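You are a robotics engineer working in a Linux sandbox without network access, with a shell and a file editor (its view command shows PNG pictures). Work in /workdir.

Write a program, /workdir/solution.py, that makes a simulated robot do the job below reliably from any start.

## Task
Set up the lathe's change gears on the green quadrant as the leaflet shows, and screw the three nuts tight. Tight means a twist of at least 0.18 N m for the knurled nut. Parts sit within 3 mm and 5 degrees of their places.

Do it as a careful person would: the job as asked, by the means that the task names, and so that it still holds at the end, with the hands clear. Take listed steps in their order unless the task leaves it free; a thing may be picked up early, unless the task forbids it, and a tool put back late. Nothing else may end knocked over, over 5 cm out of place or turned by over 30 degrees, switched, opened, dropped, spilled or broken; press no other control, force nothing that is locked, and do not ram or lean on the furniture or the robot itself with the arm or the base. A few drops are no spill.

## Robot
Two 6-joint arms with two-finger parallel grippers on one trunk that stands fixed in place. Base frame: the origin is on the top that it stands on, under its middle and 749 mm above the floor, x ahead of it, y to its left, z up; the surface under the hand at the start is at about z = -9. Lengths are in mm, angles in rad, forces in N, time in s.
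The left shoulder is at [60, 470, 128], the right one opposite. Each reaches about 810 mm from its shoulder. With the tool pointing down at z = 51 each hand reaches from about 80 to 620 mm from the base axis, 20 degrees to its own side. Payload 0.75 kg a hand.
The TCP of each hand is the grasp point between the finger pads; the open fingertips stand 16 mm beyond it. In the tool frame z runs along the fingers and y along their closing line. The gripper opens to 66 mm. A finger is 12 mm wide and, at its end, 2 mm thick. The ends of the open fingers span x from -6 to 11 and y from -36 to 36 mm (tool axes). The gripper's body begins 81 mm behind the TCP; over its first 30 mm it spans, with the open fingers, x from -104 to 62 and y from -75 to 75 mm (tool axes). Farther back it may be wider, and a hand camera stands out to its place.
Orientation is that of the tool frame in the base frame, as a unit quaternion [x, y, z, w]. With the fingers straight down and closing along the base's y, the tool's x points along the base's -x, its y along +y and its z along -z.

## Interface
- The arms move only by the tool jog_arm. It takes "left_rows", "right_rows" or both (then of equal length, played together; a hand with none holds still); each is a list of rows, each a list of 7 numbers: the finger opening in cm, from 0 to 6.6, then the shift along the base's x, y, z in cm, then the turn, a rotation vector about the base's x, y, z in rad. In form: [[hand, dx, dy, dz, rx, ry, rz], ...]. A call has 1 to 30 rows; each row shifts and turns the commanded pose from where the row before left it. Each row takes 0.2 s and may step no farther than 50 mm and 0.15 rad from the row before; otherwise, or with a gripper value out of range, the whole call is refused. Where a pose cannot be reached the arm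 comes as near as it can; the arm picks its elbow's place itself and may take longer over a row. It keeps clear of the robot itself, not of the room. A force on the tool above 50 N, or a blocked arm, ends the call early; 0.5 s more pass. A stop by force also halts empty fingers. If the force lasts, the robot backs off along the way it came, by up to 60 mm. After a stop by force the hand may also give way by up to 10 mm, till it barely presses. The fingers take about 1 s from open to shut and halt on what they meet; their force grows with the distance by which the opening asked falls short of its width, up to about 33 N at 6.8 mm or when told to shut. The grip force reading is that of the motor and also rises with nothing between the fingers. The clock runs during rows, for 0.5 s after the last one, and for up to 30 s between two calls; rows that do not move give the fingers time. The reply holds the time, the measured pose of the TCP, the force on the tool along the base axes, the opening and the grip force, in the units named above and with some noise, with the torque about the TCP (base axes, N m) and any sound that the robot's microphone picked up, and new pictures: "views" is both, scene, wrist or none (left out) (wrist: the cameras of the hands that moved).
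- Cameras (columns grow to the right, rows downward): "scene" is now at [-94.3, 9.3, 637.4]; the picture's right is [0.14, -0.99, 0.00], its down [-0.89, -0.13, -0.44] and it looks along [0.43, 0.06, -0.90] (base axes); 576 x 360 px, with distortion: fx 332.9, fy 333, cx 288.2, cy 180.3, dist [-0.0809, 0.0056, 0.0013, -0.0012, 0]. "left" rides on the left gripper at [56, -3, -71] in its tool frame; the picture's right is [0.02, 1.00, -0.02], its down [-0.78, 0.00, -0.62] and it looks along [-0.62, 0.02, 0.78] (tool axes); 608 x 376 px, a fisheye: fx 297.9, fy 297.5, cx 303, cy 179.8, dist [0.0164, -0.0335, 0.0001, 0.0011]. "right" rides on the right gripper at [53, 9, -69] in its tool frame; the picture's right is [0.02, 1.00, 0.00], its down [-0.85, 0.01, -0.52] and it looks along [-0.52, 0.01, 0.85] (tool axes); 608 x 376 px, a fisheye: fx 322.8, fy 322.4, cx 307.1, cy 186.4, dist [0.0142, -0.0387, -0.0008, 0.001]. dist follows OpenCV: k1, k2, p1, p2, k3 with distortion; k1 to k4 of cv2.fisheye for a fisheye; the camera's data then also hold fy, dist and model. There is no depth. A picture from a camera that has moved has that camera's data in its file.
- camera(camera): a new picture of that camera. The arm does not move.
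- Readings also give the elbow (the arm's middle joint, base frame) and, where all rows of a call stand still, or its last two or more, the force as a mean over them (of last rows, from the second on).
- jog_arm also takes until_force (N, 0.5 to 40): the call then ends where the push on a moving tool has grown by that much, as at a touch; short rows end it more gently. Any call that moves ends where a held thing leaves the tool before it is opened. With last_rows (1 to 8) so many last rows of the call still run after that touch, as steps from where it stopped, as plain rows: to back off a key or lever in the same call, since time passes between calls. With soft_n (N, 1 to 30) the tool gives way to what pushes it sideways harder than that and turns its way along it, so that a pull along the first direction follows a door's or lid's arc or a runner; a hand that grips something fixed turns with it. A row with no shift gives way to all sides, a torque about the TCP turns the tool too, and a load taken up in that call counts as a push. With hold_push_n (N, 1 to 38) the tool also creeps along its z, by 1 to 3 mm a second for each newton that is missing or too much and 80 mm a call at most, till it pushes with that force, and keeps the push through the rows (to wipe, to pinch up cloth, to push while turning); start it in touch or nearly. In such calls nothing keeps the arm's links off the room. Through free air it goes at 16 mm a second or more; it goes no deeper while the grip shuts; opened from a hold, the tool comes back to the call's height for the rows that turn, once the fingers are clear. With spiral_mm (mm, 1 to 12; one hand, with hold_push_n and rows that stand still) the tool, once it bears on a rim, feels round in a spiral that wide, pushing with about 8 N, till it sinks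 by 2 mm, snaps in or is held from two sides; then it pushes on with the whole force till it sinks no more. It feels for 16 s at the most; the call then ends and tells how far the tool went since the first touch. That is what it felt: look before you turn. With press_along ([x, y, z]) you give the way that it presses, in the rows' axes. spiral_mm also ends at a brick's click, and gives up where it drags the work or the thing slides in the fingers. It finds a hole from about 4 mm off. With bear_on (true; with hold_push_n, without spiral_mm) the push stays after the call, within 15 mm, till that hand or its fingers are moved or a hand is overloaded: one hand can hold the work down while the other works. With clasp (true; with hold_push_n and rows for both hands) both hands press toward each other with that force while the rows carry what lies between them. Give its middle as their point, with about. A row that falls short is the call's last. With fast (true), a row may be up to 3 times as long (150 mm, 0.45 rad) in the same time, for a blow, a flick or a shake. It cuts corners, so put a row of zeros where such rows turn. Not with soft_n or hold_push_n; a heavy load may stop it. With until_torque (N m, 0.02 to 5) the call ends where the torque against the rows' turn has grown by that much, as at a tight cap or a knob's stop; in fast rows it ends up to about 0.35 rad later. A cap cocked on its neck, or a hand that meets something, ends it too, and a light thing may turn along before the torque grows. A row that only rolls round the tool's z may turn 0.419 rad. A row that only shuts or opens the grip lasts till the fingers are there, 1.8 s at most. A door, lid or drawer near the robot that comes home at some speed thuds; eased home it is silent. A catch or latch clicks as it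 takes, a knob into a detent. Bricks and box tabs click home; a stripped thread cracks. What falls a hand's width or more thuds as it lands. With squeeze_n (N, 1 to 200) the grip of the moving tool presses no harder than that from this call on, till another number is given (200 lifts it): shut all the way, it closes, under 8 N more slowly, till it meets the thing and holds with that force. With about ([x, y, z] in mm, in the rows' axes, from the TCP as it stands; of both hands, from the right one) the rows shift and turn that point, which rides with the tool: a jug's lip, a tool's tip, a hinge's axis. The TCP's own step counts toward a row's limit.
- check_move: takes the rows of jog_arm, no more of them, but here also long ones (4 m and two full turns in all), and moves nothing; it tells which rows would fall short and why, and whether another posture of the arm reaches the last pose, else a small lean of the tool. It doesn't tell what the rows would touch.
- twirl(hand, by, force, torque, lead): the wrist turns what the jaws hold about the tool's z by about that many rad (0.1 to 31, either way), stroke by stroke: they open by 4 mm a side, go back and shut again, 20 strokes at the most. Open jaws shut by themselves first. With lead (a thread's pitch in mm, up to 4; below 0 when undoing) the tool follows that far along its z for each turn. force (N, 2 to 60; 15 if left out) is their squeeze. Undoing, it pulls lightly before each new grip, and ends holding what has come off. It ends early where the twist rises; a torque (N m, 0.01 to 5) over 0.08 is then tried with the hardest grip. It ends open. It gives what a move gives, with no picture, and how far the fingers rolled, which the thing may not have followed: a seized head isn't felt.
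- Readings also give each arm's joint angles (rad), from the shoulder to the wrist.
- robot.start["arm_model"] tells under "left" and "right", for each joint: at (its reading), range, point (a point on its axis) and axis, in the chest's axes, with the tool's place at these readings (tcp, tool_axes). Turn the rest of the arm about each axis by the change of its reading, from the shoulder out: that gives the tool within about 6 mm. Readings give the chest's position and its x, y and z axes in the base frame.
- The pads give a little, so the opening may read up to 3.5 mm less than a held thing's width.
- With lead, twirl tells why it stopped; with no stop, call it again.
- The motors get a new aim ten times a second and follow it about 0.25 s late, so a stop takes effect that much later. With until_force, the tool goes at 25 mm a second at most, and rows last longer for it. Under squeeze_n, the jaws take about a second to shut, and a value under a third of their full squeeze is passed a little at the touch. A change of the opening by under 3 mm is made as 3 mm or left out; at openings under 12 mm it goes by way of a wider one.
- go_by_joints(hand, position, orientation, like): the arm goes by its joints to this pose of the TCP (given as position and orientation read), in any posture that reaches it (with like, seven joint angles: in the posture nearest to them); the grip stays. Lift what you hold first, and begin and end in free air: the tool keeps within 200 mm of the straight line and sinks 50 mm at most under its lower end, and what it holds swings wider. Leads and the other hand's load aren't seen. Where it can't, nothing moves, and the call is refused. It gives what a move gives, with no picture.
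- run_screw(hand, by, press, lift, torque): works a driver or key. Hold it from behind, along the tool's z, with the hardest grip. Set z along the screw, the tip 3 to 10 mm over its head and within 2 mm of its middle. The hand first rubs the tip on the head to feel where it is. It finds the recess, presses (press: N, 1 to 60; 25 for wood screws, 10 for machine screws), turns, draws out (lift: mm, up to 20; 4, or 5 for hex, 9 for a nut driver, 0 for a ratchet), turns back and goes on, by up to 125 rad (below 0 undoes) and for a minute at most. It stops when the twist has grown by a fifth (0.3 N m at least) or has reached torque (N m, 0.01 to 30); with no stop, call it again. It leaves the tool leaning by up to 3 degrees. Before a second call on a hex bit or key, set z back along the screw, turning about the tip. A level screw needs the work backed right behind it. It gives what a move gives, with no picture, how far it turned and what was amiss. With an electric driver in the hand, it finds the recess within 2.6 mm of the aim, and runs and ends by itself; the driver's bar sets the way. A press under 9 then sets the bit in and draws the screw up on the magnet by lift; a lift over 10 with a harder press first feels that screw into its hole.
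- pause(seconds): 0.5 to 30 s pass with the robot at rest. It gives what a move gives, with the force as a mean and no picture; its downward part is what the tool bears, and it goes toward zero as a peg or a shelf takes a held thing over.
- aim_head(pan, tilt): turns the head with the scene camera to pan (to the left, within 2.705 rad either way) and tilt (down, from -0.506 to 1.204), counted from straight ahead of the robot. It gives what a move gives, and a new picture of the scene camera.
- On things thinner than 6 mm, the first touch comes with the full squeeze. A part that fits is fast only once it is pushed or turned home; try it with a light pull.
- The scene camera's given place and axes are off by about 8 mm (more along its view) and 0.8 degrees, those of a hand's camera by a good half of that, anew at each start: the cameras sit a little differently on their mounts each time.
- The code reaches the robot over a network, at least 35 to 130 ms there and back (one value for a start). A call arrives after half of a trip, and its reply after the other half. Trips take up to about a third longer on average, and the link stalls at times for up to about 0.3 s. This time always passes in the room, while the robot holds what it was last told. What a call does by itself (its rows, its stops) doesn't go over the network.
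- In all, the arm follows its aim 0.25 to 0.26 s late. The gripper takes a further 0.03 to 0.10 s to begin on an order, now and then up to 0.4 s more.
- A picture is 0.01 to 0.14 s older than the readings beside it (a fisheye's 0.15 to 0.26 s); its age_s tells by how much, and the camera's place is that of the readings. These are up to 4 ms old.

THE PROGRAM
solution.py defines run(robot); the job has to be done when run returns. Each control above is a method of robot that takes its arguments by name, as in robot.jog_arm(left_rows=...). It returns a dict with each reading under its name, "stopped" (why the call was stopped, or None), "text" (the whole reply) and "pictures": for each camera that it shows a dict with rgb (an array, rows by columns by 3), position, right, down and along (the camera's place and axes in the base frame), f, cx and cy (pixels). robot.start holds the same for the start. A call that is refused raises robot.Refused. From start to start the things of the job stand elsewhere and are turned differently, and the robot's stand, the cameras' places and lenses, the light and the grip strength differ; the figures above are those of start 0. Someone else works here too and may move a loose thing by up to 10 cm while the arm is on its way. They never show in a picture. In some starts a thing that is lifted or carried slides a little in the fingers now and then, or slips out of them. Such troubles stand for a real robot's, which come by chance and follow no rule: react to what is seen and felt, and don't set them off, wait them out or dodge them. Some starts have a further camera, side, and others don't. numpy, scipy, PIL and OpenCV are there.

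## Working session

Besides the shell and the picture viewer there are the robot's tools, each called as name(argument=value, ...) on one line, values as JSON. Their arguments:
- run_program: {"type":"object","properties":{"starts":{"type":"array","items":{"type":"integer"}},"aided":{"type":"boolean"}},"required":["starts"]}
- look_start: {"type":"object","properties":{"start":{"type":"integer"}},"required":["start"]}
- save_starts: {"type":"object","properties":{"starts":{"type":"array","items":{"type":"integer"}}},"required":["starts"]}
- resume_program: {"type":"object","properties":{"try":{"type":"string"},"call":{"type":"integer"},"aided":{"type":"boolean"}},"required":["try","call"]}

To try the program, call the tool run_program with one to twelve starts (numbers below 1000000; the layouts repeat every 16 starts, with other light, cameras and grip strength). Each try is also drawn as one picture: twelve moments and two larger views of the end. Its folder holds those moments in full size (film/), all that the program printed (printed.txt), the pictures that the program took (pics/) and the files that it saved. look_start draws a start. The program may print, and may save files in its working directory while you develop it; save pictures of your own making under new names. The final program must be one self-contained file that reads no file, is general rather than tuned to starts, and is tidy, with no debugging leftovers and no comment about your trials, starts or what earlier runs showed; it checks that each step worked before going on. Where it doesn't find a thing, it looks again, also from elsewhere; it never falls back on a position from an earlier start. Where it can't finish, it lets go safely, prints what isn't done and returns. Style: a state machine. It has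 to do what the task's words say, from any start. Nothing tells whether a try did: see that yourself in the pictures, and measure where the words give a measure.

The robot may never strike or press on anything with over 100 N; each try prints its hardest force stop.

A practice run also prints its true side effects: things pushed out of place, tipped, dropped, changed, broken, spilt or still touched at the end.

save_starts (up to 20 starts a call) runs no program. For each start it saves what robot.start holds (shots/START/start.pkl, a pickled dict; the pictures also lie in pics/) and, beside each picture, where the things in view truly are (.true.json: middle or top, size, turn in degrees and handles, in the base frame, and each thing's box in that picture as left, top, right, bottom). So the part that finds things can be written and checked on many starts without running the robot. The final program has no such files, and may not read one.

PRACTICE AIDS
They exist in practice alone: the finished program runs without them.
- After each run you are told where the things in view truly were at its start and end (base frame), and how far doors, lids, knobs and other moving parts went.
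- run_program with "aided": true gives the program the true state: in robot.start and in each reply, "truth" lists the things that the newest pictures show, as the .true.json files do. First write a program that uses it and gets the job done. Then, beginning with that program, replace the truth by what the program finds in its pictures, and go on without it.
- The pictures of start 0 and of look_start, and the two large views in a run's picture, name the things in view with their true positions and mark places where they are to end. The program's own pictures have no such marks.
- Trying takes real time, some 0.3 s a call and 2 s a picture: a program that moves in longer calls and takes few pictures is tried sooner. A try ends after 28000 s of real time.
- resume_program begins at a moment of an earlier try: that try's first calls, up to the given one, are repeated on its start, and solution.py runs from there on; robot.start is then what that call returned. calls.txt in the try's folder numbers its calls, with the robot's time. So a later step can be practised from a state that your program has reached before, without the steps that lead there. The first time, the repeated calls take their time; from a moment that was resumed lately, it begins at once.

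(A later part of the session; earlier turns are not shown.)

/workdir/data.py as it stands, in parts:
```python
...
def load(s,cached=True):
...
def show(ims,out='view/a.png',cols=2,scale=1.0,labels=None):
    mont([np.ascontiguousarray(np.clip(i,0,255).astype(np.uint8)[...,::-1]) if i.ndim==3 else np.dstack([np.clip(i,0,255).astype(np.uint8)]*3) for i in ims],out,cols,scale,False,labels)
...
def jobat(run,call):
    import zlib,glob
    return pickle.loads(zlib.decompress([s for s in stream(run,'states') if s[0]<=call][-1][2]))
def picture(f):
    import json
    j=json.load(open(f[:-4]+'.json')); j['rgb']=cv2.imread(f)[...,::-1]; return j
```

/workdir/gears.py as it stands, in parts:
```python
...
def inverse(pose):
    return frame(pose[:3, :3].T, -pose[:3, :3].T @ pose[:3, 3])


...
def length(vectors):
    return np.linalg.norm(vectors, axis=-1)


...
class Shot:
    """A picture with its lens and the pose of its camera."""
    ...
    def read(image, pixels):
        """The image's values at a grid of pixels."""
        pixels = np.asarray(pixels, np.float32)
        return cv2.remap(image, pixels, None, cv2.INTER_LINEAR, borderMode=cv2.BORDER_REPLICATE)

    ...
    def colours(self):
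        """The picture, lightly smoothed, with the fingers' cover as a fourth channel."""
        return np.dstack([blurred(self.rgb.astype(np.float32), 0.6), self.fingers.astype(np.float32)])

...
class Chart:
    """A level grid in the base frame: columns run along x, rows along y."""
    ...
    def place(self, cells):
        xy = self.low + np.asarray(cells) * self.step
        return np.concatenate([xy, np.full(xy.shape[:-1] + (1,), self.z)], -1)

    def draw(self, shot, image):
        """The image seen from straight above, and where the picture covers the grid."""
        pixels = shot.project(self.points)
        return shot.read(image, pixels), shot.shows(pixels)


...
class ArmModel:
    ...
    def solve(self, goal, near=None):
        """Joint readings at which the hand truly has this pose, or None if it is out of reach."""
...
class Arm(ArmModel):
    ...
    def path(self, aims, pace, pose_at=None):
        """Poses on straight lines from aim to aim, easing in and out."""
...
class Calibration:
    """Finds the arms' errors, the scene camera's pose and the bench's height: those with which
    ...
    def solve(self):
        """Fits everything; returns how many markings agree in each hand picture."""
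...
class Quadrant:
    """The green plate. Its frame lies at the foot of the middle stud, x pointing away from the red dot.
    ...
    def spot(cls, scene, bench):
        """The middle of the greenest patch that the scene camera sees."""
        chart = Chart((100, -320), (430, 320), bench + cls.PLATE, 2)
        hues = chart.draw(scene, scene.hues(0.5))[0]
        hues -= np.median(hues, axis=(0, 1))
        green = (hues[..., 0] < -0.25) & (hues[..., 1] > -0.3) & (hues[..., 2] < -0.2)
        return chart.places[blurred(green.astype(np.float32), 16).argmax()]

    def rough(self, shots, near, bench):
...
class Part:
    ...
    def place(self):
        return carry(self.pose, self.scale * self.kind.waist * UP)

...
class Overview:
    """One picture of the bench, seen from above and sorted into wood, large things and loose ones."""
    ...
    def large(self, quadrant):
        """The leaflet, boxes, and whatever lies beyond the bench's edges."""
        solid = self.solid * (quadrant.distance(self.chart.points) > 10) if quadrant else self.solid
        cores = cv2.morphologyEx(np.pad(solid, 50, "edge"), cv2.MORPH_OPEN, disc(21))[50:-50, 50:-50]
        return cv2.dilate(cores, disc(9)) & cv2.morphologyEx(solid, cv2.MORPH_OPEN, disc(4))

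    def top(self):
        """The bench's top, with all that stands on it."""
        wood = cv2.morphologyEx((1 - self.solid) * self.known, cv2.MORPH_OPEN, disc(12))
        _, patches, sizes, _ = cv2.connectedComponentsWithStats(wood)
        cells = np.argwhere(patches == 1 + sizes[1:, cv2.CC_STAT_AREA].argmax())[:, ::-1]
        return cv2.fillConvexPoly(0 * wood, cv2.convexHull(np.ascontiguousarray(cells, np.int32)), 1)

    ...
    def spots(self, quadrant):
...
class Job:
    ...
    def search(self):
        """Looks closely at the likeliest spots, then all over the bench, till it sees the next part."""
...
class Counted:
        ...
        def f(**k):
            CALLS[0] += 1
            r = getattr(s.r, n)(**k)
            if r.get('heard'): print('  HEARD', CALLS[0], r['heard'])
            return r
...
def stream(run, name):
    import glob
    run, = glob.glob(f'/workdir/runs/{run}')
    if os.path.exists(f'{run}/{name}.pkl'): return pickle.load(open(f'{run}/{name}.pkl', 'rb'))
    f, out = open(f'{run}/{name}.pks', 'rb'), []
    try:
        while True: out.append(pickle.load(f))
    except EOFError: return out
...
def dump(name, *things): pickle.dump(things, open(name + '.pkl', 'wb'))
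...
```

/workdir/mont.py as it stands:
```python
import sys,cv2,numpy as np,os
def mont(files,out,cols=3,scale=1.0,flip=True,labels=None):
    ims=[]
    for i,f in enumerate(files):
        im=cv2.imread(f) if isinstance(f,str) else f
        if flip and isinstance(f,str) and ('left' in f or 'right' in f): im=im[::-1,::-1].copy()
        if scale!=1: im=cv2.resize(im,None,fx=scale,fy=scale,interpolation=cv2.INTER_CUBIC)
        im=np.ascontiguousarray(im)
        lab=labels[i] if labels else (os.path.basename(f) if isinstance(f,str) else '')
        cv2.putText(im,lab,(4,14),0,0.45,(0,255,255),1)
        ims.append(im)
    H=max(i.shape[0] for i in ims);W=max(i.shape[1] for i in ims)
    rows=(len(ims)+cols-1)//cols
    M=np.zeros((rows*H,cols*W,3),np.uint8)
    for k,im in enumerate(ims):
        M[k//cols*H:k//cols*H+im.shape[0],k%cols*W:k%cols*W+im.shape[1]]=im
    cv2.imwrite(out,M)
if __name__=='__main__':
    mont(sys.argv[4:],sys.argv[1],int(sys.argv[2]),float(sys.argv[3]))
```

run_program(starts=[101,200,201,202,203,204,205,206,207,208,209,210], aided=true)

```text
start 101: the program ran to its end; ended at 274 s after 129 calls; force stops 0; side effects: none; picture: runs/041_start101/film.png
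truly, at the start (base frame, mm): steel change gear middle [73.0, 93.0, 4.0], turned 178.0 degrees; iron change gear middle [407.0, 4.0, 4.0], turned -19.0 degrees; brass change gear middle [326.0, -7.0, 4.0], turned 77.0 degrees; fibre change gear middle [334.0, -200.0, 4.0], turned 176.0 degrees; gear bush middle [114.0, 216.0, 11.0], turned -130.0 degrees; gear bush middle [231.0, 200.0, 11.0], turned 27.0 degrees; gear bush middle [262.0, 350.0, 11.0], turned -23.0 degrees; spacer collar middle [301.0, 208.0, 4.0], turned -38.0 degrees; spacer collar middle [379.0, 265.0, 4.0], turned 61.0 degrees; tie bar middle [171.0, 63.0, 3.0], turned 133.0 degrees; knurled nut middle [232.0, -76.0, 6.0], turned 89.0 degrees; knurled nut middle [176.0, -171.0, 6.0], turned -166.0 degrees; knurled nut middle [100.0, -93.0, 6.0], turned -75.0 degrees; nylon change gear middle [459.0, 313.0, 5.0], turned -89.0 degrees; leaflet middle [608.0, 90.0, 133.0], turned -89.0 degrees
truly, at the end (base frame, mm): steel change gear middle [73.0, 93.0, 4.0], turned 178.0 degrees; iron change gear middle [407.0, 4.0, 4.0], turned -19.0 degrees; brass change gear middle [326.0, -7.0, 4.0], turned 77.0 degrees; fibre change gear middle [334.0, -200.0, 4.0], turned 176.0 degrees; gear bush middle [114.0, 216.0, 11.0], turned -130.0 degrees; gear bush middle [231.0, 200.0, 11.0], turned 27.0 degrees; gear bush middle [262.0, 350.0, 11.0], turned -23.0 degrees; spacer collar middle [301.0, 208.0, 4.0], turned -38.0 degrees; spacer collar middle [379.0, 265.0, 4.0], turned 61.0 degrees; tie bar middle [171.0, 63.0, 3.0], turned 133.0 degrees; knurled nut middle [232.0, -76.0, 6.0], turned 89.0 degrees; knurled nut middle [176.0, -171.0, 6.0], turned -166.0 degrees; knurled nut middle [100.0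, -93.0, 6.0], turned -75.0 degrees; nylon change gear middle [459.0, 313.0, 5.0], turned -89.0 degrees; leaflet middle [608.0, 90.0, 133.0], turned -89.0 degrees; small carton middle [645.0, -499.0, 17.0], turned -93.0 degrees

start 200: the program ran to its end; ended at 303 s after 133 calls; force stops 0; side effects: none; picture: runs/041_start200/film.png
truly, at the start (base frame, mm): steel change gear middle [381.0, 112.0, 1.0], turned -15.0 degrees; iron change gear middle [440.0, -119.0, 1.0], turned -144.0 degrees; brass change gear middle [417.0, -204.0, 1.0], turned 33.0 degrees; fibre change gear middle [348.0, -359.0, 1.0], turned 76.0 degrees; gear bush middle [132.0, 242.0, 8.0], turned 104.0 degrees; gear bush middle [88.0, 328.0, 8.0], turned 36.0 degrees; gear bush middle [292.0, 321.0, 8.0], turned 139.0 degrees; spacer collar middle [347.0, -121.0, 1.0], turned -10.0 degrees; spacer collar middle [127.0, -118.0, 1.0], turned 1.0 degrees; tie bar middle [25.0, -130.0, 0.0], turned -20.0 degrees; knurled nut middle [136.0, 76.0, 3.0], turned 22.0 degrees; knurled nut middle [292.0, -215.0, 3.0], turned -1.0 degrees; knurled nut middle [273.0, -258.0, 3.0], turned 20.0 degrees; leaflet middle [591.0, 43.0, 119.0], turned -86.0 degrees; nylon change gear middle [414.0, 249.0, 1.0], turned -68.0 degrees
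truly, at the end (base frame, mm): steel change gear middle [381.0, 112.0, 1.0], turned -15.0 degrees; iron change gear middle [440.0, -119.0, 1.0], turned -144.0 degrees; brass change gear middle [417.0, -204.0, 1.0], turned 33.0 degrees; fibre change gear middle [348.0, -359.0, 1.0], turned 76.0 degrees; gear bush middle [132.0, 242.0, 8.0], turned 104.0 degrees; gear bush middle [88.0, 328.0, 8.0], turned 36.0 degrees; gear bush middle [292.0, 321.0, 8.0], turned 139.0 degrees; spacer collar middle [347.0, -121.0, 1.0], turned -10.0 degrees; spacer collar middle [127.0, -118.0, 1.0], turned 1.0 degrees; tie bar middle [25.0, -130.0, 0.0], turned -20.0 degrees; knurled nut middle [136.0, 76.0, 3.0], turned 22.0 degrees; knurled nut middle [292.0, -215.0, 3.0], turned -1.0 degrees; knurled nut middle [273.0, -258.0, 3.0], turned 20.0 degrees; nylon change gear middle [414.0, 249.0, 1.0], turned -68.0 degrees; small carton middle [598.0, -610.0, 12.0], turned -109.0 degrees

start 201: the program ran to its end; ended at 309 s after 142 calls; force stops 0; side effects: none; picture: runs/041_start201/film.png
truly, at the start (base frame, mm): steel change gear middle [248.0, -172.0, -2.0], turned 144.0 degrees; iron change gear middle [362.0, 221.0, -2.0], turned 176.0 degrees; brass change gear middle [178.0, 40.0, -2.0], turned -140.0 degrees; fibre change gear middle [98.0, -191.0, -2.0], turned 147.0 degrees; gear bush middle [506.0, 278.0, 6.0], turned 92.0 degrees; gear bush middle [210.0, 324.0, 6.0], turned 41.0 degrees; gear bush middle [352.0, 156.0, 6.0], turned -156.0 degrees; spacer collar middle [280.0, 312.0, -2.0], turned -35.0 degrees; spacer collar middle [361.0, 104.0, -2.0], turned 173.0 degrees; tie bar middle [413.0, -33.0, -3.0], turned 179.0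 degrees; knurled nut middle [143.0, 108.0, 0.0], turned -170.0 degrees; knurled nut middle [75.0, 102.0, 0.0], turned -84.0 degrees; knurled nut middle [194.0, 214.0, 0.0], turned 170.0 degrees; nylon change gear middle [400.0, 315.0, -2.0], turned -129.0 degrees; leaflet middle [634.0, 125.0, 130.0], turned -98.0 degrees
truly, at the end (base frame, mm): steel change gear middle [248.0, -172.0, -2.0], turned 144.0 degrees; iron change gear middle [362.0, 221.0, -2.0], turned 176.0 degrees; brass change gear middle [178.0, 40.0, -2.0], turned -140.0 degrees; fibre change gear middle [98.0, -191.0, -2.0], turned 147.0 degrees; gear bush middle [506.0, 278.0, 6.0], turned 92.0 degrees; gear bush middle [210.0, 324.0, 6.0], turned 41.0 degrees; gear bush middle [352.0, 156.0, 6.0], turned -156.0 degrees; spacer collar middle [280.0, 312.0, -2.0], turned -35.0 degrees; spacer collar middle [361.0, 104.0, -2.0], turned 173.0 degrees; tie bar middle [413.0, -33.0, -3.0], turned 179.0 degrees; knurled nut middle [143.0, 108.0, 0.0], turned -170.0 degrees; knurled nut middle [75.0, 102.0, 0.0], turned -84.0 degrees; knurled nut middle [194.0, 214.0, 0.0], turned 170.0 degrees; nylon change gear middle [400.0, 315.0, -2.0], turned -129.0 degrees; small carton middle [542.0, -490.0, 9.0], turned -127.0 degrees; leaflet middle [634.0, 125.0, 130.0], turned -98.0 degrees

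start 202: the program ran to its end; ended at 251 s after 125 calls; force stops 0; side effects: gear train leaflet is still touched; picture: runs/041_start202/film.png
truly, at the start (base frame, mm): steel change gear middle [375.0, 128.0, 2.0], turned 120.0 degrees; iron change gear middle [161.0, -52.0, 2.0], turned -66.0 degrees; brass change gear middle [209.0, 91.0, 2.0], turned 45.0 degrees; fibre change gear middle [268.0, -183.0, 2.0], turned -131.0 degrees; gear bush middle [347.0, -17.0, 9.0], turned -130.0 degrees; gear bush middle [305.0, 219.0, 9.0], turned 71.0 degrees; gear bush middle [56.0, 224.0, 9.0], turned 60.0 degrees; spacer collar middle [80.0, -106.0, 2.0], turned 172.0 degrees; spacer collar middle [332.0, -312.0, 2.0], turned -38.0 degrees; tie bar middle [462.0, -208.0, 1.0], turned 13.0 degrees; knurled nut middle [84.0, 124.0, 4.0], turned -37.0 degrees; knurled nut middle [332.0, 136.0, 4.0], turned -130.0 degrees; knurled nut middle [392.0, -9.0, 4.0], turned -52.0 degrees; nylon change gear middle [347.0, 284.0, 2.0], turned -87.0 degrees; leaflet middle [625.0, 78.0, 125.0], turned -75.0 degrees
truly, at the end (base frame, mm): steel change gear middle [375.0, 128.0, 2.0], turned 120.0 degrees; iron change gear middle [161.0, -52.0, 2.0], turned -66.0 degrees; brass change gear middle [209.0, 91.0, 2.0], turned 45.0 degrees; fibre change gear middle [268.0, -183.0, 2.0], turned -131.0 degrees; gear bush middle [347.0, -17.0, 9.0], turned -130.0 degrees; gear bush middle [305.0, 219.0, 9.0], turned 71.0 degrees; gear bush middle [56.0, 224.0, 9.0], turned 60.0 degrees; spacer collar middle [80.0, -106.0, 2.0], turned 172.0 degrees; spacer collar middle [332.0, -312.0, 2.0], turned -38.0 degrees; tie bar middle [462.0, -208.0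, 1.0], turned 13.0 degrees; knurled nut middle [84.0, 124.0, 4.0], turned -37.0 degrees; knurled nut middle [332.0, 136.0, 4.0], turned -130.0 degrees; knurled nut middle [392.0, -9.0, 4.0], turned -52.0 degrees; nylon change gear middle [347.0, 284.0, 2.0], turned -87.0 degrees; leaflet middle [638.0, 77.0, 125.0], turned -78.0 degrees; tool box middle [573.0, 594.0, 22.0], turned -75.0 degrees

start 203: the program ran to its end; ended at 254 s after 126 calls; force stops 0; side effects: none; picture: runs/041_start203/film.png
truly, at the start (base frame, mm): steel change gear middle [335.0, 92.0, -1.0], turned 159.0 degrees; iron change gear middle [381.0, 39.0, -1.0], turned 22.0 degrees; brass change gear middle [429.0, -119.0, -1.0], turned -141.0 degrees; fibre change gear middle [320.0, -154.0, -1.0], turned -68.0 degrees; gear bush middle [197.0, 50.0, 6.0], turned -3.0 degrees; gear bush middle [213.0, 143.0, 6.0], turned -12.0 degrees; gear bush middle [258.0, 93.0, 6.0], turned -151.0 degrees; spacer collar middle [193.0, -42.0, -1.0], turned 98.0 degrees; spacer collar middle [446.0, 57.0, -1.0], turned 106.0 degrees; tie bar middle [108.0, -57.0, -2.0], turned -97.0 degrees; knurled nut middle [398.0, -272.0, 1.0], turned 152.0 degrees; knurled nut middle [151.0, -190.0, 1.0], turned 71.0 degrees; knurled nut middle [266.0, -145.0, 1.0], turned 71.0 degrees; leaflet middle [596.0, 22.0, 136.0], turned -90.0 degrees; nylon change gear middle [345.0, 280.0, -1.0], turned -113.0 degrees
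truly, at the end (base frame, mm):

start 204: the program ran to its end; ended at 297 s after 133 calls; force stops 0; side effects: none; picture: runs/041_start204/film.png
truly, at the start (base frame, mm): steel change gear middle [81.0, 51.0, -1.0], turned -132.0 degrees; iron change gear middle [185.0, -104.0, -1.0], turned 74.0 degrees; brass change gear middle [269.0, -224.0, -1.0], turned -40.0 degrees; fibre change gear middle [345.0, 226.0, -1.0], turned 179.0 degrees; gear bush middle [301.0, 173.0, 7.0], turned -168.0 degrees; gear bush middle [126.0, 139.0, 7.0], turned 105.0 degrees; gear bush middle [157.0, 52.0, 7.0], turned 6.0 degrees; spacer collar middle [157.0, 241.0, -1.0], turned -50.0 degrees; spacer collar middle [421.0, -88.0, -1.0], turned -70.0 degrees; tie bar middle [47.0, -136.0, -2.0], turned -131.0 degrees; knurled nut middle [328.0, -88.0, 1.0], turned -170.0 degrees; knurled nut middle [141.0, -13.0, 1.0], turned -122.0 degrees; knurled nut middle [375.0, -59.0, 1.0], turned 155.0 degrees; nylon change gear middle [285.0, 336.0, -1.0], turned -89.0 degrees; leaflet middle [568.0, 65.0, 137.0], turned -82.0 degrees
truly, at the end (base frame, mm): steel change gear middle [81.0, 51.0, -1.0], turned -132.0 degrees; iron change gear middle [185.0, -104.0, -1.0], turned 74.0 degrees; brass change gear middle [269.0, -224.0, -1.0], turned -40.0 degrees; fibre change gear middle [345.0, 226.0, -1.0], turned 179.0 degrees; gear bush middle [301.0, 173.0, 7.0], turned -168.0 degrees; gear bush middle [126.0, 139.0, 7.0], turned 105.0 degrees; gear bush middle [157.0, 52.0, 7.0], turned 6.0 degrees; spacer collar middle [157.0, 241.0, -1.0], turned -50.0 degrees; spacer collar middle [421.0, -88.0, -1.0], turned -70.0 degrees; tie bar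 middle [47.0, -136.0, -2.0], turned -131.0 degrees; knurled nut middle [328.0, -88.0, 1.0], turned -170.0 degrees; knurled nut middle [141.0, -13.0, 1.0], turned -122.0 degrees; knurled nut middle [375.0, -59.0, 1.0], turned 155.0 degrees; nylon change gear middle [285.0, 336.0, -1.0], turned -89.0 degrees; leaflet middle [568.0, 65.0, 137.0], turned -82.0 degrees; tool box middle [456.0, 680.0, 20.0], turned -134.0 degrees

start 205: the program ran to its end; ended at 373 s after 157 calls; force stops 0; side effects: none; picture: runs/041_start205/film.png
truly, at the start (base frame, mm): steel change gear middle [297.0, -14.0, -2.0], turned -31.0 degrees; iron change gear middle [303.0, 146.0, -2.0], turned 64.0 degrees; brass change gear middle [197.0, -220.0, -2.0], turned -56.0 degrees; fibre change gear middle [334.0, 76.0, -2.0], turned 103.0 degrees; gear bush middle [155.0, 176.0, 5.0], turned -130.0 degrees; gear bush middle [222.0, 333.0, 5.0], turned 27.0 degrees; gear bush middle [269.0, 221.0, 5.0], turned -159.0 degrees; spacer collar middle [326.0, -336.0, -2.0], turned 51.0 degrees; spacer collar middle [218.0, -146.0, -2.0], turned 134.0 degrees; tie bar middle [353.0, -13.0, -3.0], turned -93.0 degrees; knurled nut middle [113.0, -198.0, 0.0], turned 96.0 degrees; knurled nut middle [277.0, -138.0, 0.0], turned -92.0 degrees; knurled nut middle [407.0, -80.0, 0.0], turned -124.0 degrees; nylon change gear middle [329.0, 245.0, -2.0], turned -116.0 degrees; leaflet middle [555.0, 100.0, 134.0], turned -83.0 degrees
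truly, at the end (base frame, mm): steel change gear middle [297.0, -14.0, -2.0], turned -31.0 degrees; iron change gear middle [303.0, 146.0, -2.0], turned 64.0 degrees; brass change gear middle [197.0, -220.0, -2.0], turned -56.0 degrees; fibre change gear middle [334.0, 76.0, -2.0], turned 103.0 degrees; gear bush middle [155.0, 176.0, 5.0], turned -130.0 degrees; gear bush middle [222.0, 333.0, 5.0], turned 27.0 degrees; gear bush middle [269.0, 221.0, 5.0], turned -159.0 degrees; spacer collar middle [326.0, -336.0, -2.0], turned 51.0 degrees; spacer collar middle [218.0, -146.0, -2.0], turned 134.0 degrees; tie bar middle [353.0, -13.0, -3.0], turned -93.0 degrees; knurled nut middle [113.0, -198.0, 0.0], turned 96.0 degrees; knurled nut middle [277.0, -138.0, 0.0], turned -92.0 degrees; knurled nut middle [407.0, -80.0, 0.0], turned -124.0 degrees; nylon change gear middle [329.0, 245.0, -2.0], turned -116.0 degrees; leaflet middle [555.0, 100.0, 134.0], turned -83.0 degrees; small carton middle [574.0, -541.0, 10.0], turned -49.0 degrees

start 206: the program ran to its end; ended at 317 s after 166 calls; force stops 0; side effects: none; picture: runs/041_start206/film.png
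truly, at the start (base frame, mm): steel change gear middle [473.0, -310.0, -2.0], turned -4.0 degrees; iron change gear middle [479.0, 41.0, -2.0], turned 46.0 degrees; brass change gear middle [248.0, 99.0, -2.0], turned 54.0 degrees; fibre change gear middle [346.0, -167.0, -2.0], turned 93.0 degrees; gear bush middle [331.0, 494.0, 6.0], turned 172.0 degrees; gear bush middle [335.0, 339.0, 6.0], turned -151.0 degrees; gear bush middle [303.0, 286.0, 6.0], turned -101.0 degrees; spacer collar middle [250.0, -93.0, -2.0], turned -15.0 degrees; spacer collar middle [180.0, 1.0, -2.0], turned -140.0 degrees; tie bar middle [228.0, -276.0, -3.0], turned 174.0 degrees; knurled nut middle [51.0, -67.0, 0.0], turned -117.0 degrees; knurled nut middle [407.0, -136.0, 0.0], turned -48.0 degrees; knurled nut middle [90.0, 116.0, 0.0], turned -153.0 degrees; leaflet middle [635.0, 54.0, 133.0], turned -97.0 degrees; nylon change gear middle [502.0, 280.0, -2.0], turned -67.0 degrees
truly, at the end (base frame, mm): steel change gear middle [473.0, -310.0, -2.0], turned -4.0 degrees; iron change gear middle [479.0, 41.0, -2.0], turned 46.0 degrees; brass change gear middle [248.0, 99.0, -2.0], turned 54.0 degrees; fibre change gear middle [346.0, -167.0, -2.0], turned 93.0 degrees; gear bush middle [331.0, 494.0, 6.0], turned 172.0 degrees; gear bush middle [335.0, 339.0, 6.0], turned -151.0 degrees; gear bush middle [303.0, 286.0, 6.0], turned -101.0 degrees; spacer collar middle [250.0, -93.0, -2.0], turned -15.0 degrees; spacer collar middle [180.0, 1.0, -2.0], turned -140.0 degrees; tie bar middle [228.0, -276.0, -3.0], turned 174.0 degrees; knurled nut middle [51.0, -67.0, 0.0], turned -117.0 degrees; knurled nut middle [407.0, -136.0, 0.0], turned -48.0 degrees; knurled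 nut middle [90.0, 116.0, 0.0], turned -153.0 degrees; nylon change gear middle [502.0, 280.0, -2.0], turned -67.0 degrees; tool box middle [750.0, 625.0, 19.0], turned -119.0 degrees

start 207: the program ran to its end; ended at 354 s after 149 calls; force stops 0; side effects: none; picture: runs/041_start207/film.png
truly, at the start (base frame, mm): steel change gear middle [420.0, -158.0, 2.0], turned -39.0 degrees; iron change gear middle [207.0, -307.0, 2.0], turned -20.0 degrees; brass change gear middle [182.0, -31.0, 2.0], turned 180.0 degrees; fibre change gear middle [305.0, -304.0, 2.0], turned 47.0 degrees; gear bush middle [203.0, 77.0, 10.0], turned 152.0 degrees; gear bush middle [299.0, 247.0, 10.0], turned -164.0 degrees; gear bush middle [276.0, 124.0, 10.0], turned 155.0 degrees; spacer collar middle [453.0, 72.0, 2.0], turned -87.0 degrees; spacer collar middle [456.0, -46.0, 2.0], turned 152.0 degrees; tie bar middle [207.0, -170.0, 1.0], turned 42.0 degrees; knurled nut middle [453.0, -96.0, 4.0], turned 13.0 degrees; knurled nut middle [353.0, -176.0, 4.0], turned 132.0 degrees; knurled nut middle [127.0, -68.0, 4.0], turned -136.0 degrees; tool box middle [578.0, 549.0, 20.0], turned -63.0 degrees; nylon change gear middle [412.0, 208.0, 2.0], turned -86.0 degrees
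truly, at the end (base frame, mm): steel change gear middle [420.0, -158.0, 2.0], turned -39.0 degrees; iron change gear middle [207.0, -307.0, 2.0], turned -20.0 degrees; brass change gear middle [182.0, -31.0, 2.0], turned 180.0 degrees; fibre change gear middle [305.0, -304.0, 2.0], turned 47.0 degrees; gear bush middle [203.0, 77.0, 10.0], turned 152.0 degrees; gear bush middle [299.0, 247.0, 10.0], turned -164.0 degrees; gear bush middle [276.0, 124.0, 10.0], turned 155.0 degrees; spacer collar middle [453.0, 72.0, 2.0], turned -87.0 degrees; spacer collar middle [456.0, -46.0, 2.0], turned 152.0 degrees; tie bar middle [207.0, -170.0, 1.0], turned 42.0 degrees; knurled nut middle [453.0, -96.0, 4.0], turned 13.0 degrees; knurled nut middle [353.0, -176.0, 4.0], turned 132.0 degrees; knurled nut middle [127.0, -68.0, 4.0], turned -136.0 degrees; nylon change gear middle [412.0, 208.0, 2.0], turned -86.0 degrees; tool box middle [578.0, 549.0, 20.0], turned -63.0 degrees; leaflet middle [602.0, 117.0, 138.0], turned -82.0 degrees

start 208: the program ran to its end; ended at 297 s after 138 calls; force stops 0; side effects: none; picture: runs/041_start208/film.png
truly, at the start (base frame, mm): steel change gear middle [325.0, -265.0, -4.0], turned -83.0 degrees; iron change gear middle [143.0, 320.0, -4.0], turned -15.0 degrees; brass change gear middle [153.0, -89.0, -4.0], turned -74.0 degrees; fibre change gear middle [374.0, 235.0, -4.0], turned 95.0 degrees; gear bush middle [128.0, -15.0, 3.0], turned -51.0 degrees; gear bush middle [19.0, 196.0, 3.0], turned -174.0 degrees; gear bush middle [125.0, 98.0, 3.0], turned -96.0 degrees; spacer collar middle [409.0, 75.0, -4.0], turned -26.0 degrees; spacer collar middle [351.0, 17.0, -4.0], turned -72.0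 degrees; tie bar middle [305.0, 134.0, -5.0], turned 94.0 degrees; knurled nut middle [358.0, -30.0, -2.0], turned 124.0 degrees; knurled nut middle [442.0, -158.0, -2.0], turned -57.0 degrees; knurled nut middle [308.0, -74.0, -2.0], turned 43.0 degrees; nylon change gear middle [229.0, 272.0, -4.0], turned -26.0 degrees; leaflet middle [580.0, 56.0, 131.0], turned -81.0 degrees
truly, at the end (base frame, mm): steel change gear middle [325.0, -265.0, -4.0], turned -83.0 degrees; iron change gear middle [143.0, 320.0, -4.0], turned -15.0 degrees; brass change gear middle [153.0, -89.0, -4.0], turned -74.0 degrees; fibre change gear middle [374.0, 235.0, -4.0], turned 95.0 degrees; gear bush middle [128.0, -15.0, 3.0], turned -51.0 degrees; gear bush middle [19.0, 196.0, 3.0], turned -174.0 degrees; gear bush middle [125.0, 98.0, 3.0], turned -96.0 degrees; spacer collar middle [409.0, 75.0, -4.0], turned -26.0 degrees; spacer collar middle [351.0, 17.0, -4.0], turned -72.0 degrees; tie bar middle [305.0, 134.0, -5.0], turned 94.0 degrees; knurled nut middle [358.0, -30.0, -2.0], turned 124.0 degrees; knurled nut middle [442.0, -158.0, -2.0], turned -57.0 degrees; knurled nut middle [308.0, -74.0, -2.0], turned 43.0 degrees; nylon change gear middle [229.0, 272.0, -4.0], turned -26.0 degrees; leaflet middle [580.0, 56.0, 131.0], turned -81.0 degrees; tool box middle [444.0, 706.0, 17.0], turned -99.0 degrees

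start 209: the program ran to its end; ended at 270 s after 123 calls; force stops 0; side effects: none; picture: runs/041_start209/film.png
truly, at the start (base frame, mm): steel change gear middle [239.0, -228.0, 1.0], turned -130.0 degrees; iron change gear middle [220.0, 102.0, 1.0], turned -72.0 degrees; brass change gear middle [314.0, -243.0, 1.0], turned 7.0 degrees; fibre change gear middle [337.0, -137.0, 1.0], turned -138.0 degrees; gear bush middle [47.0, 171.0, 9.0], turned -91.0 degrees; gear bush middle [417.0, 135.0, 9.0], turned 9.0 degrees; gear bush middle [232.0, 274.0, 9.0], turned -107.0 degrees; spacer collar middle [292.0, 101.0, 1.0], turned -92.0 degrees; spacer collar middle [183.0, -4.0, 1.0], turned 54.0 degrees; tie bar middle [363.0, -21.0, 0.0], turned -121.0 degrees; knurled nut middle [91.0, -80.0, 3.0], turned -120.0 degrees; knurled nut middle [312.0, -369.0, 3.0], turned -129.0 degrees; knurled nut middle [231.0, -332.0, 3.0], turned -143.0 degrees; nylon change gear middle [441.0, 192.0, 1.0], turned -44.0 degrees; leaflet middle [583.0, -127.0, 134.0], turned -109.0 degrees
truly, at the end (base frame, mm): steel change gear middle [239.0, -228.0, 1.0], turned -130.0 degrees; iron change gear middle [220.0, 102.0, 1.0], turned -72.0 degrees; brass change gear middle [314.0, -243.0, 1.0], turned 7.0 degrees; fibre change gear middle [337.0, -137.0, 1.0], turned -138.0 degrees; gear bush middle [47.0, 171.0, 9.0], turned -91.0 degrees; gear bush middle [417.0, 135.0, 9.0], turned 9.0 degrees; gear bush middle [232.0, 274.0, 9.0], turned -107.0 degrees; spacer collar middle [292.0, 101.0, 1.0], turned -92.0 degrees; spacer collar middle [183.0, -4.0, 1.0], turned 54.0 degrees; tie bar middle [363.0, -21.0, 0.0], turned -121.0 degrees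; knurled nut middle [91.0, -80.0, 3.0], turned -120.0 degrees; knurled nut middle [312.0, -369.0, 3.0], turned -129.0 degrees; knurled nut middle [231.0, -332.0, 3.0], turned -143.0 degrees; nylon change gear middle [441.0, 192.0, 1.0], turned -44.0 degrees; small carton middle [508.0, -647.0, 19.0], turned -45.0 degrees

start 210: the program ran to its end; ended at 273 s after 131 calls; force stops 0; side effects: none; picture: runs/041_start210/film.png
truly, at the start (base frame, mm): 
truly, at the end (base frame, mm): steel change gear middle [183.0, -354.0, -1.0], turned 18.0 degrees; iron change gear middle [425.0, -135.0, -1.0], turned -25.0 degrees; brass change gear middle [272.0, 75.0, -1.0], turned 128.0 degrees; fibre change gear middle [351.0, 58.0, -1.0], turned -50.0 degrees; gear bush middle [413.0, 48.0, 7.0], turned -84.0 degrees; gear bush middle [170.0, 253.0, 7.0], turned -18.0 degrees; gear bush middle [140.0, -138.0, 7.0], turned 104.0 degrees; spacer collar middle [305.0, 164.0, -1.0], turned 20.0 degrees; spacer collar middle [211.0, 163.0, -1.0], turned 17.0 degrees; tie bar middle [83.0, -63.0, -2.0], turned -96.0 degrees; knurled nut middle [153.0, -55.0, 1.0], turned 27.0 degrees; knurled nut middle [255.0, -330.0, 1.0], turned 46.0 degrees; knurled nut middle [60.0, -216.0, 1.0], turned -35.0 degrees; nylon change gear middle [423.0, 116.0, -2.0], turned -122.0 degrees; small carton middle [548.0, -684.0, 11.0], turned -119.0 degrees
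```

```bash
cd /workdir; cat > t_s.py <<'E'
from data import *
import sys,glob,collections
WANT=collections.Counter({'bush':3,'collar':2,'nut':3,'tie bar':1,'steel gear':1,'brass gear':1,'fibre gear':1,'iron gear':1,'nylon gear':1})
for d in sorted(glob.glob(f'runs/{sys.argv[1]}*')):
    r=d.split('/')[-1]; log=open(d+'/log.txt').read().split('\n')
    print(r,' '.join(log[0].split())[7:],log[1])
    if not os.path.exists(d+'/spots.pks'): continue
    S=stream(r,'spots'); got=collections.Counter(p.kind.name+('*' if p.tilt else '') for _,_,p in S if p)
    print('    miss',dict(WANT-got),'extra',dict(got-WANT),'none',[(*np.int32(s.place[:2]).tolist(),int(s.radius)) for s,_,p in S if not p],'low',[(p.finds) for s,_,p in S if p and (p.sure<.55 or len(p.finds.split())>1 and np.diff(sorted(float(f[4:]) for f in p.finds.split()))[-1]<.1)],[l for l in log if l.startswith(('remote','noview'))])
E
export OMP_NUM_THREADS=1 OPENBLAS_NUM_THREADS=1; python3 t_s.py 041
```

```text
041_start101 [100 130 56 84 73 54 45 41 64 96 180 184 108 170 84 72 52 87 94 176] bench -0.7   quadrant [296.1  99.9  27.2] -1.617 0.937
    miss {} extra {} none [(616, -163, 9), (579, -150, 10)] low [] ['remote [ 587.7 -495.2   -0.7]', 'remote [ 618.4 -482.3   -0.7]', 'remote [ 619.7 -457.2   -0.7]', 'remote [621.8 354.   -0.7]', 'remote [622.3 376.4  -0.7]']
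041_start200 [155 177 97 166 69 64 55 52 86 171 109 110 102 127 90 86 53 72 103 145] bench -3.7   quadrant [262.9 -39.9  26.1] -1.614 0.990
    miss {} extra {} none [(608, -221, 10), (592, -201, 10), (554, 263, 10)] low [] ['remote [614.8 410.7  -3.7]', 'remote [573.3 456.6  -3.7]', 'remote [572.1 480.1  -3.7]', 'remote [571.2 513.8  -3.7]']
041_start201 [136 135 75 112 88 86 53 65 100 117 136 147 109 138 73 64 47 51 79 138] bench -6.6   quadrant [286.3  91.2  23.9] -1.752 1.019
    miss {} extra {} none [(220, -198, 8), (-62, -140, 8), (603, -136, 13), (213, 22, 8), (48, 119, 13), (272, 416, 8)] low [] []
041_start202 [154 150 107 132 45 55 47 46 55 148 100 93 53 90 62 57 45 59 73 103] bench -3.5   quadrant [286.  -24.2  25.6] -1.390 0.969
    miss {} extra {} none [(52, -78, 13), (584, 301, 10)] low [] ['remote [597.  366.1  -3.5]', 'remote [619.2 385.7  -3.5]', 'remote [606.  501.5  -3.5]', 'remote [566.3 502.2  -3.5]', 'remote [528.2 543.3  -3.5]', 'remote [523.6 575.6  -3.5]']
041_start203 [157 149 120 134 80 41 41 60 67 154 113 110 110 110 45 44 48 46 56 142] bench -4.8   quadrant [285.5 -14.6  24.3] -1.548 0.974
    miss {} extra {} none [(522, -216, 10), (591, 298, 11)] low [] ['remote [607.4 482.8  -4.8]', 'remote [563.8 527.4  -4.8]', 'remote [563.1 553.9  -4.8]']
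041_start204 [ 92 84 71 119 54 64 46 60 55 104 175 171 90 69 46 46 30 51 50 132] bench -6.2   quadrant [228.4  29.2  25.7] -1.371 1.056
    miss {} extra {} none [(-15, -314, 8), (93, 331, 9)] low [] ['remote [531.2 425.2  -6.2]', 'remote [562.2 450.6  -6.2]', 'remote [545.5 550.   -6.2]']
041_start205 [122 115 117 154 106 43 51 79 66 143 157 125 100 154 108 92 69 93 87 161] bench -6.3   quadrant [222.1  -3.2  21.8] -1.573 0.938
    miss {'nylon gear': 1} extra {} none [(208, -298, 9), (-79, -291, 8), (239, -267, 7), (576, -174, 10), (163, -82, 8), (-81, -21, 10), (-80, 30, 11), (328, 243, 27), (149, 306, 9)] low [] ['remote [ 205.7 -558.4   -6.3]', 'remote [ 563.1 -529.8   -6.3]', 'remote [607.4 455.2  -6.3]', 'remote [572.4 462.8  -6.3]', 'remote [551.7 490.4  -6.3]', 'remote [556.8 544.8  -6.3]', 'remote [568.6 569.4  -6.3]']
041_start206 [141 191 89 114 76 62 69 66 72 136 158 124 95 111 94 68 61 66 91 143] bench -6.3   quadrant [320.7  49.1  24.3] -1.680 1.024
    miss {} extra {'collar*': 1} none [(274, -242, 7), (606, -172, 9), (527, -163, 17), (507, -126, 21), (571, -115, 49), (519, -87, 13), (597, -62, 10), (529, -45, 29), (570, -19, 16), (544, 17, 25), (582, 21, 10), (79, 59, 12), (494, 150, 8)] low ['co0:0.24 co2:0.43 nu0:0.23 nu2:0.35 nu3:0.25'] []
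041_start207 [139 141 130 134 66 40 37 54 57 148 111 139 52 108 45 48 50 54 52 116] bench -4.2   quadrant [315.2 -42.7  28.1] -1.403 1.077
    miss {'nylon gear': 1} extra {} none [(51, -339, 9), (78, -95, 9), (-76, -26, 11), (-78, 22, 13), (413, 213, 23), (529, 372, 8)] low [] ['noview [-81.2  -3.   -4.2]', 'remote [565.7 403.3  -4.2]', 'remote [568.6 468.6  -4.2]', 'remote [517.4 510.4  -4.2]', 'remote [506.8 531.6  -4.2]']
041_start208 [111 98 62 100 92 78 38 67 62 107 179 131 94 145 116 76 65 88 112 174] bench -9.3   quadrant [233.4  18.1  20.4] -1.317 0.987
    miss {} extra {} none [(562, -199, 8), (360, 176, 9), (516, 309, 8), (83, 309, 9), (487, 328, 8)] low ['co0:0.35 ny0:0.55'] ['remote [514.6 429.9  -9.3]', 'remote [543.4 456.9  -9.3]']
041_start209 [158 136 126 177 70 62 46 61 63 177 96 74 84 110 90 36 46 63 52 106] bench -4.5   quadrant [246.7 -52.   27.4] -1.764 1.060
    miss {} extra {} none [(176, -339, 8)] low [] []
041_start210 [173 195 107 129 88 59 41 51 70 181 119 108 64 85 67 50 58 58 89 109] bench -6.9   quadrant [255.  -84.8  25.1] -1.687 1.069
    miss {} extra {} none [(206, -376, 8), (12, -76, 8), (190, 416, 10)] low [] []
```

View /workdir/runs/041_start202/film.png

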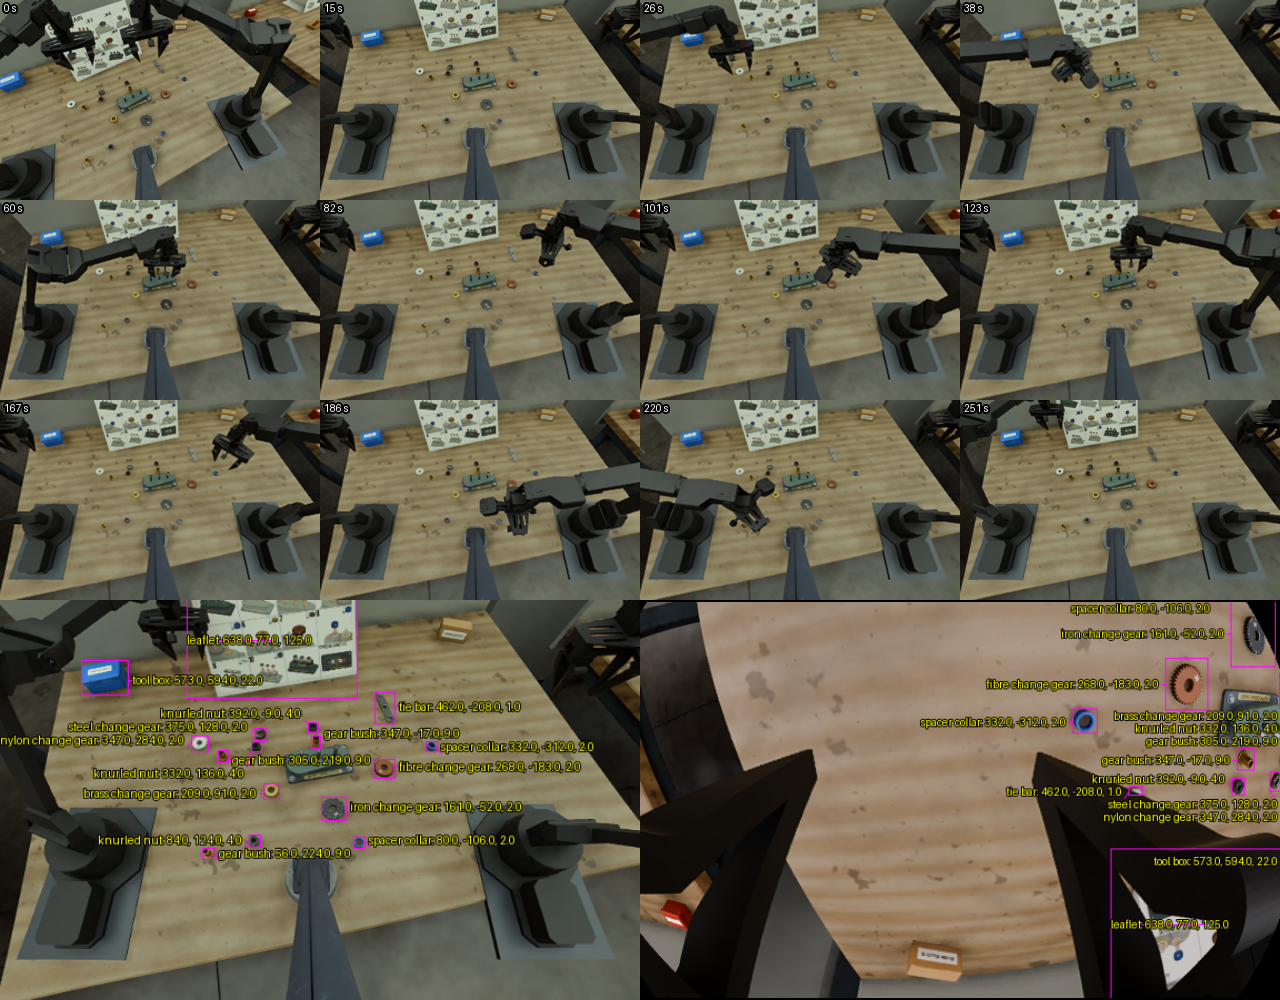

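```bash
cd /workdir && cat > t_t.py <<'E'
from data import *
import sys,glob
ims=[];lab=[]
for r in sys.argv[1:]:
    j=jobat(r,200); f=sorted(glob.glob(f'runs/{r}/pics/*scene.png'))[-1]; sh=Shot(picture(f)); sh.pose=j.scene_pose
    o=Overview(sh,j.bench); im=o.chart.draw(sh,sh.rgb)[0].copy()*o.known[...,None]
    v=im.copy(); v[o.solid>0]=(255,255,255); v[o.large(j.quadrant)>0]=(255,0,0); v[o.top()==0]//=2
    for a in (im,v): ims.append(a.transpose(1,0,2)[::-1,::-1]); lab.append(r)
show(ims,cols=2,scale=1,labels=lab)
E
python3 t_t.py 041_start202 041_start206
cat > t_u.py <<'E'
from data import *
import glob,re
scene,shots=pickle.load(open('runs/041_start101/cal.pkl','rb')); arms=[shots[0].arm,shots[-1].arm]
fs=sorted([f for f in glob.glob('runs/040_start101/pics/0??_*.png') if re.search('left|right',f) and '000' not in f])[:20]
for f,s in zip(fs,shots):
    p=picture(f); print(f[-14:],'%.1f %.1f'%(length(s.told[:3,3]-p['position']),np.abs(s.rgb*1.-p['rgb']).mean()),end='; ')
E
python3 t_u.py
```

```text
s/013_left.png 0.9 1.8; s/017_left.png 0.7 2.7; s/021_left.png 0.8 3.1; s/025_left.png 0.4 2.5; s/028_left.png 3.2 5.9; s/032_left.png 2.7 7.3; s/035_left.png 1.9 4.9; s/039_left.png 2.2 6.4; s/043_left.png 2.6 6.6; s/046_left.png 0.7 2.0; /055_right.png 1.0 2.9; /059_right.png 0.7 1.3; /063_right.png 0.5 1.6; /067_right.png 0.5 2.2; /070_right.png 2.1 4.2; /074_right.png 2.7 4.8; /077_right.png 3.6 6.8; /081_right.png 12.9 9.4; /084_right.png 9.5 10.9; /088_right.png 0.8 2.1; 
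```

View /workdir/view/a.png

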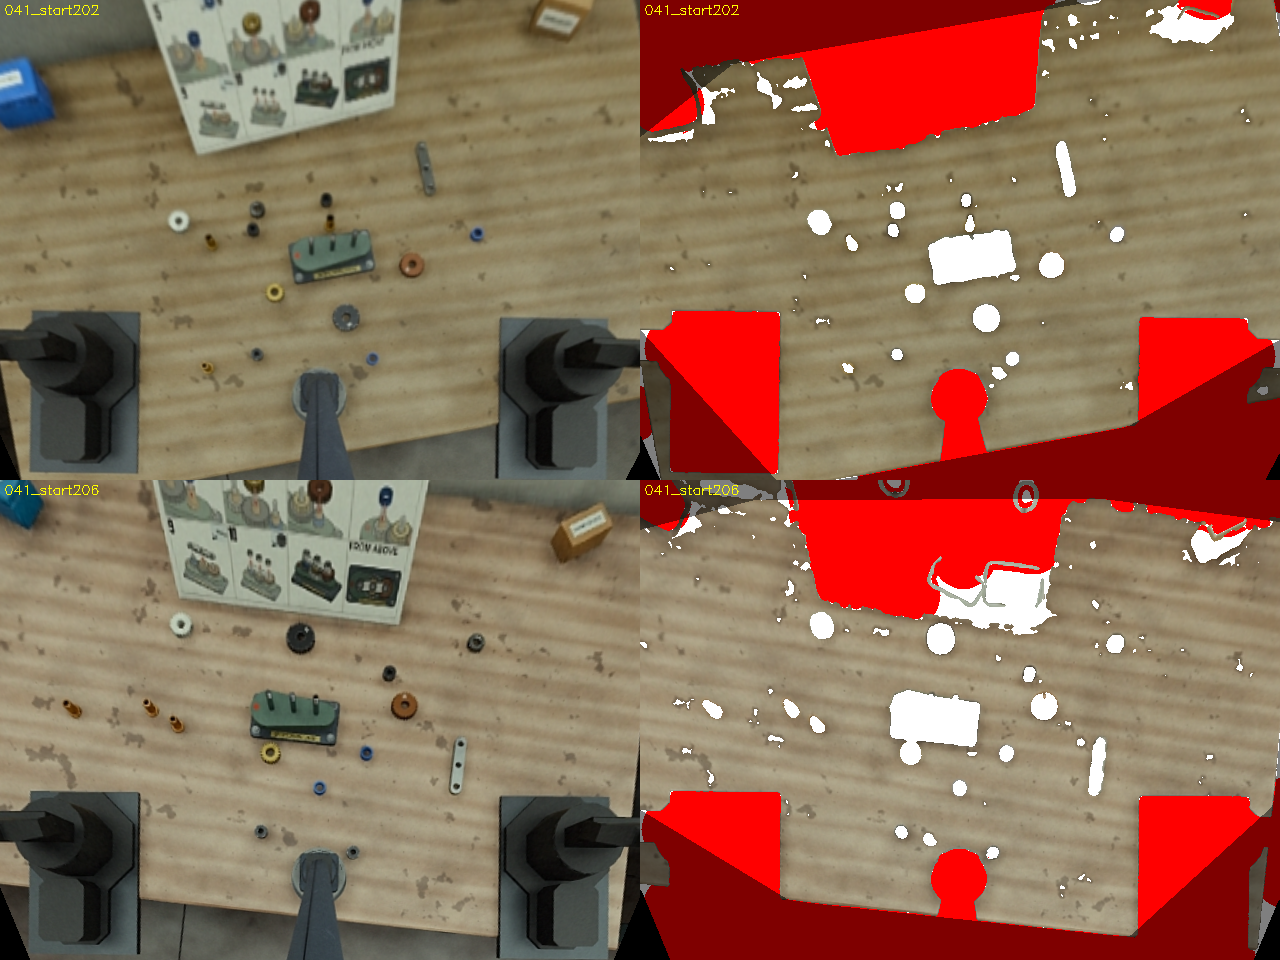

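```bash
cd /workdir && export OMP_NUM_THREADS=1 OPENBLAS_NUM_THREADS=1; cat > t_u.py <<'E'
from data import *
import glob,re
scene,shots=pickle.load(open('runs/041_start101/cal.pkl','rb')); arms=[shots[0].arm,shots[-1].arm]
fs=sorted([f for f in glob.glob('runs/040_start101/pics/0??_*.png') if re.search('left|right',f) and '000' not in f])[:20]
new=[]
for f,s in zip(fs,shots):
    p=picture(f); a=s.arm; a.errors=0*a.errors; a.joints=a.solve(Shot(p).told@inverse(s.mount),s.joints); a.width=s.width; new.append(Shot(p,a))
scene=Shot(picture('runs/040_start101/pics/009_scene.png'))
c=Calibration(arms,scene,new,-5.); print(c.solve(),c.bench); close=[s for k,s in enumerate(new) if 4<=k%10<=8]
near=Quadrant.spot(scene,c.bench); q=Quadrant.__new__(Quadrant); print(near,q.rough(close,near,c.bench))
pickle.dump((close,near,c.bench),open('q101.pkl','wb'))
bench=c.bench; self=q
chart = Chart(near[:2] - 125, near[:2] + 125, bench + self.PLATE, 1.0)
layers = [];L2=[]
for shot in close:
    drawn, known = chart.draw(shot, np.dstack([shot.hues(0.7), shot.colours[..., 3]]))
    layers.append(np.ma.masked_array(drawn[..., :2], np.dstack([~known | (drawn[..., 3] > 0)] * 2)))
    L2.append(np.ma.masked_array(chart.draw(shot,shot.rgb)[0],np.dstack([~known | (drawn[..., 3] > 0)] * 3)))
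hues = np.ma.median(np.ma.stack(layers), axis=0).filled(0)
green = (np.abs(hues - np.median(hues[110:140, 110:140], axis=(0, 1))) < (0.12, 0.1)).all(-1)
show([np.ma.median(np.ma.stack(L2),axis=0).filled(0),green*255,128+300*hues[...,0],128+300*hues[...,1],L2[1].filled(0),L2[6].filled(0)],cols=3,scale=1.5)
try: Quadrant(close,near,bench); print('ok')
except Setback as e: print(e)
E
python3 t_u.py
```

```text
[ 97 138  57  86  69  57  45  43  69  94 191 186 119 162  75  68  52  79  80 176] -0.4886142549697672
[288.   102.    29.51] (array([294.12,  93.44,  29.51]), -1.6249711216141531)
the quadrant was not found
```

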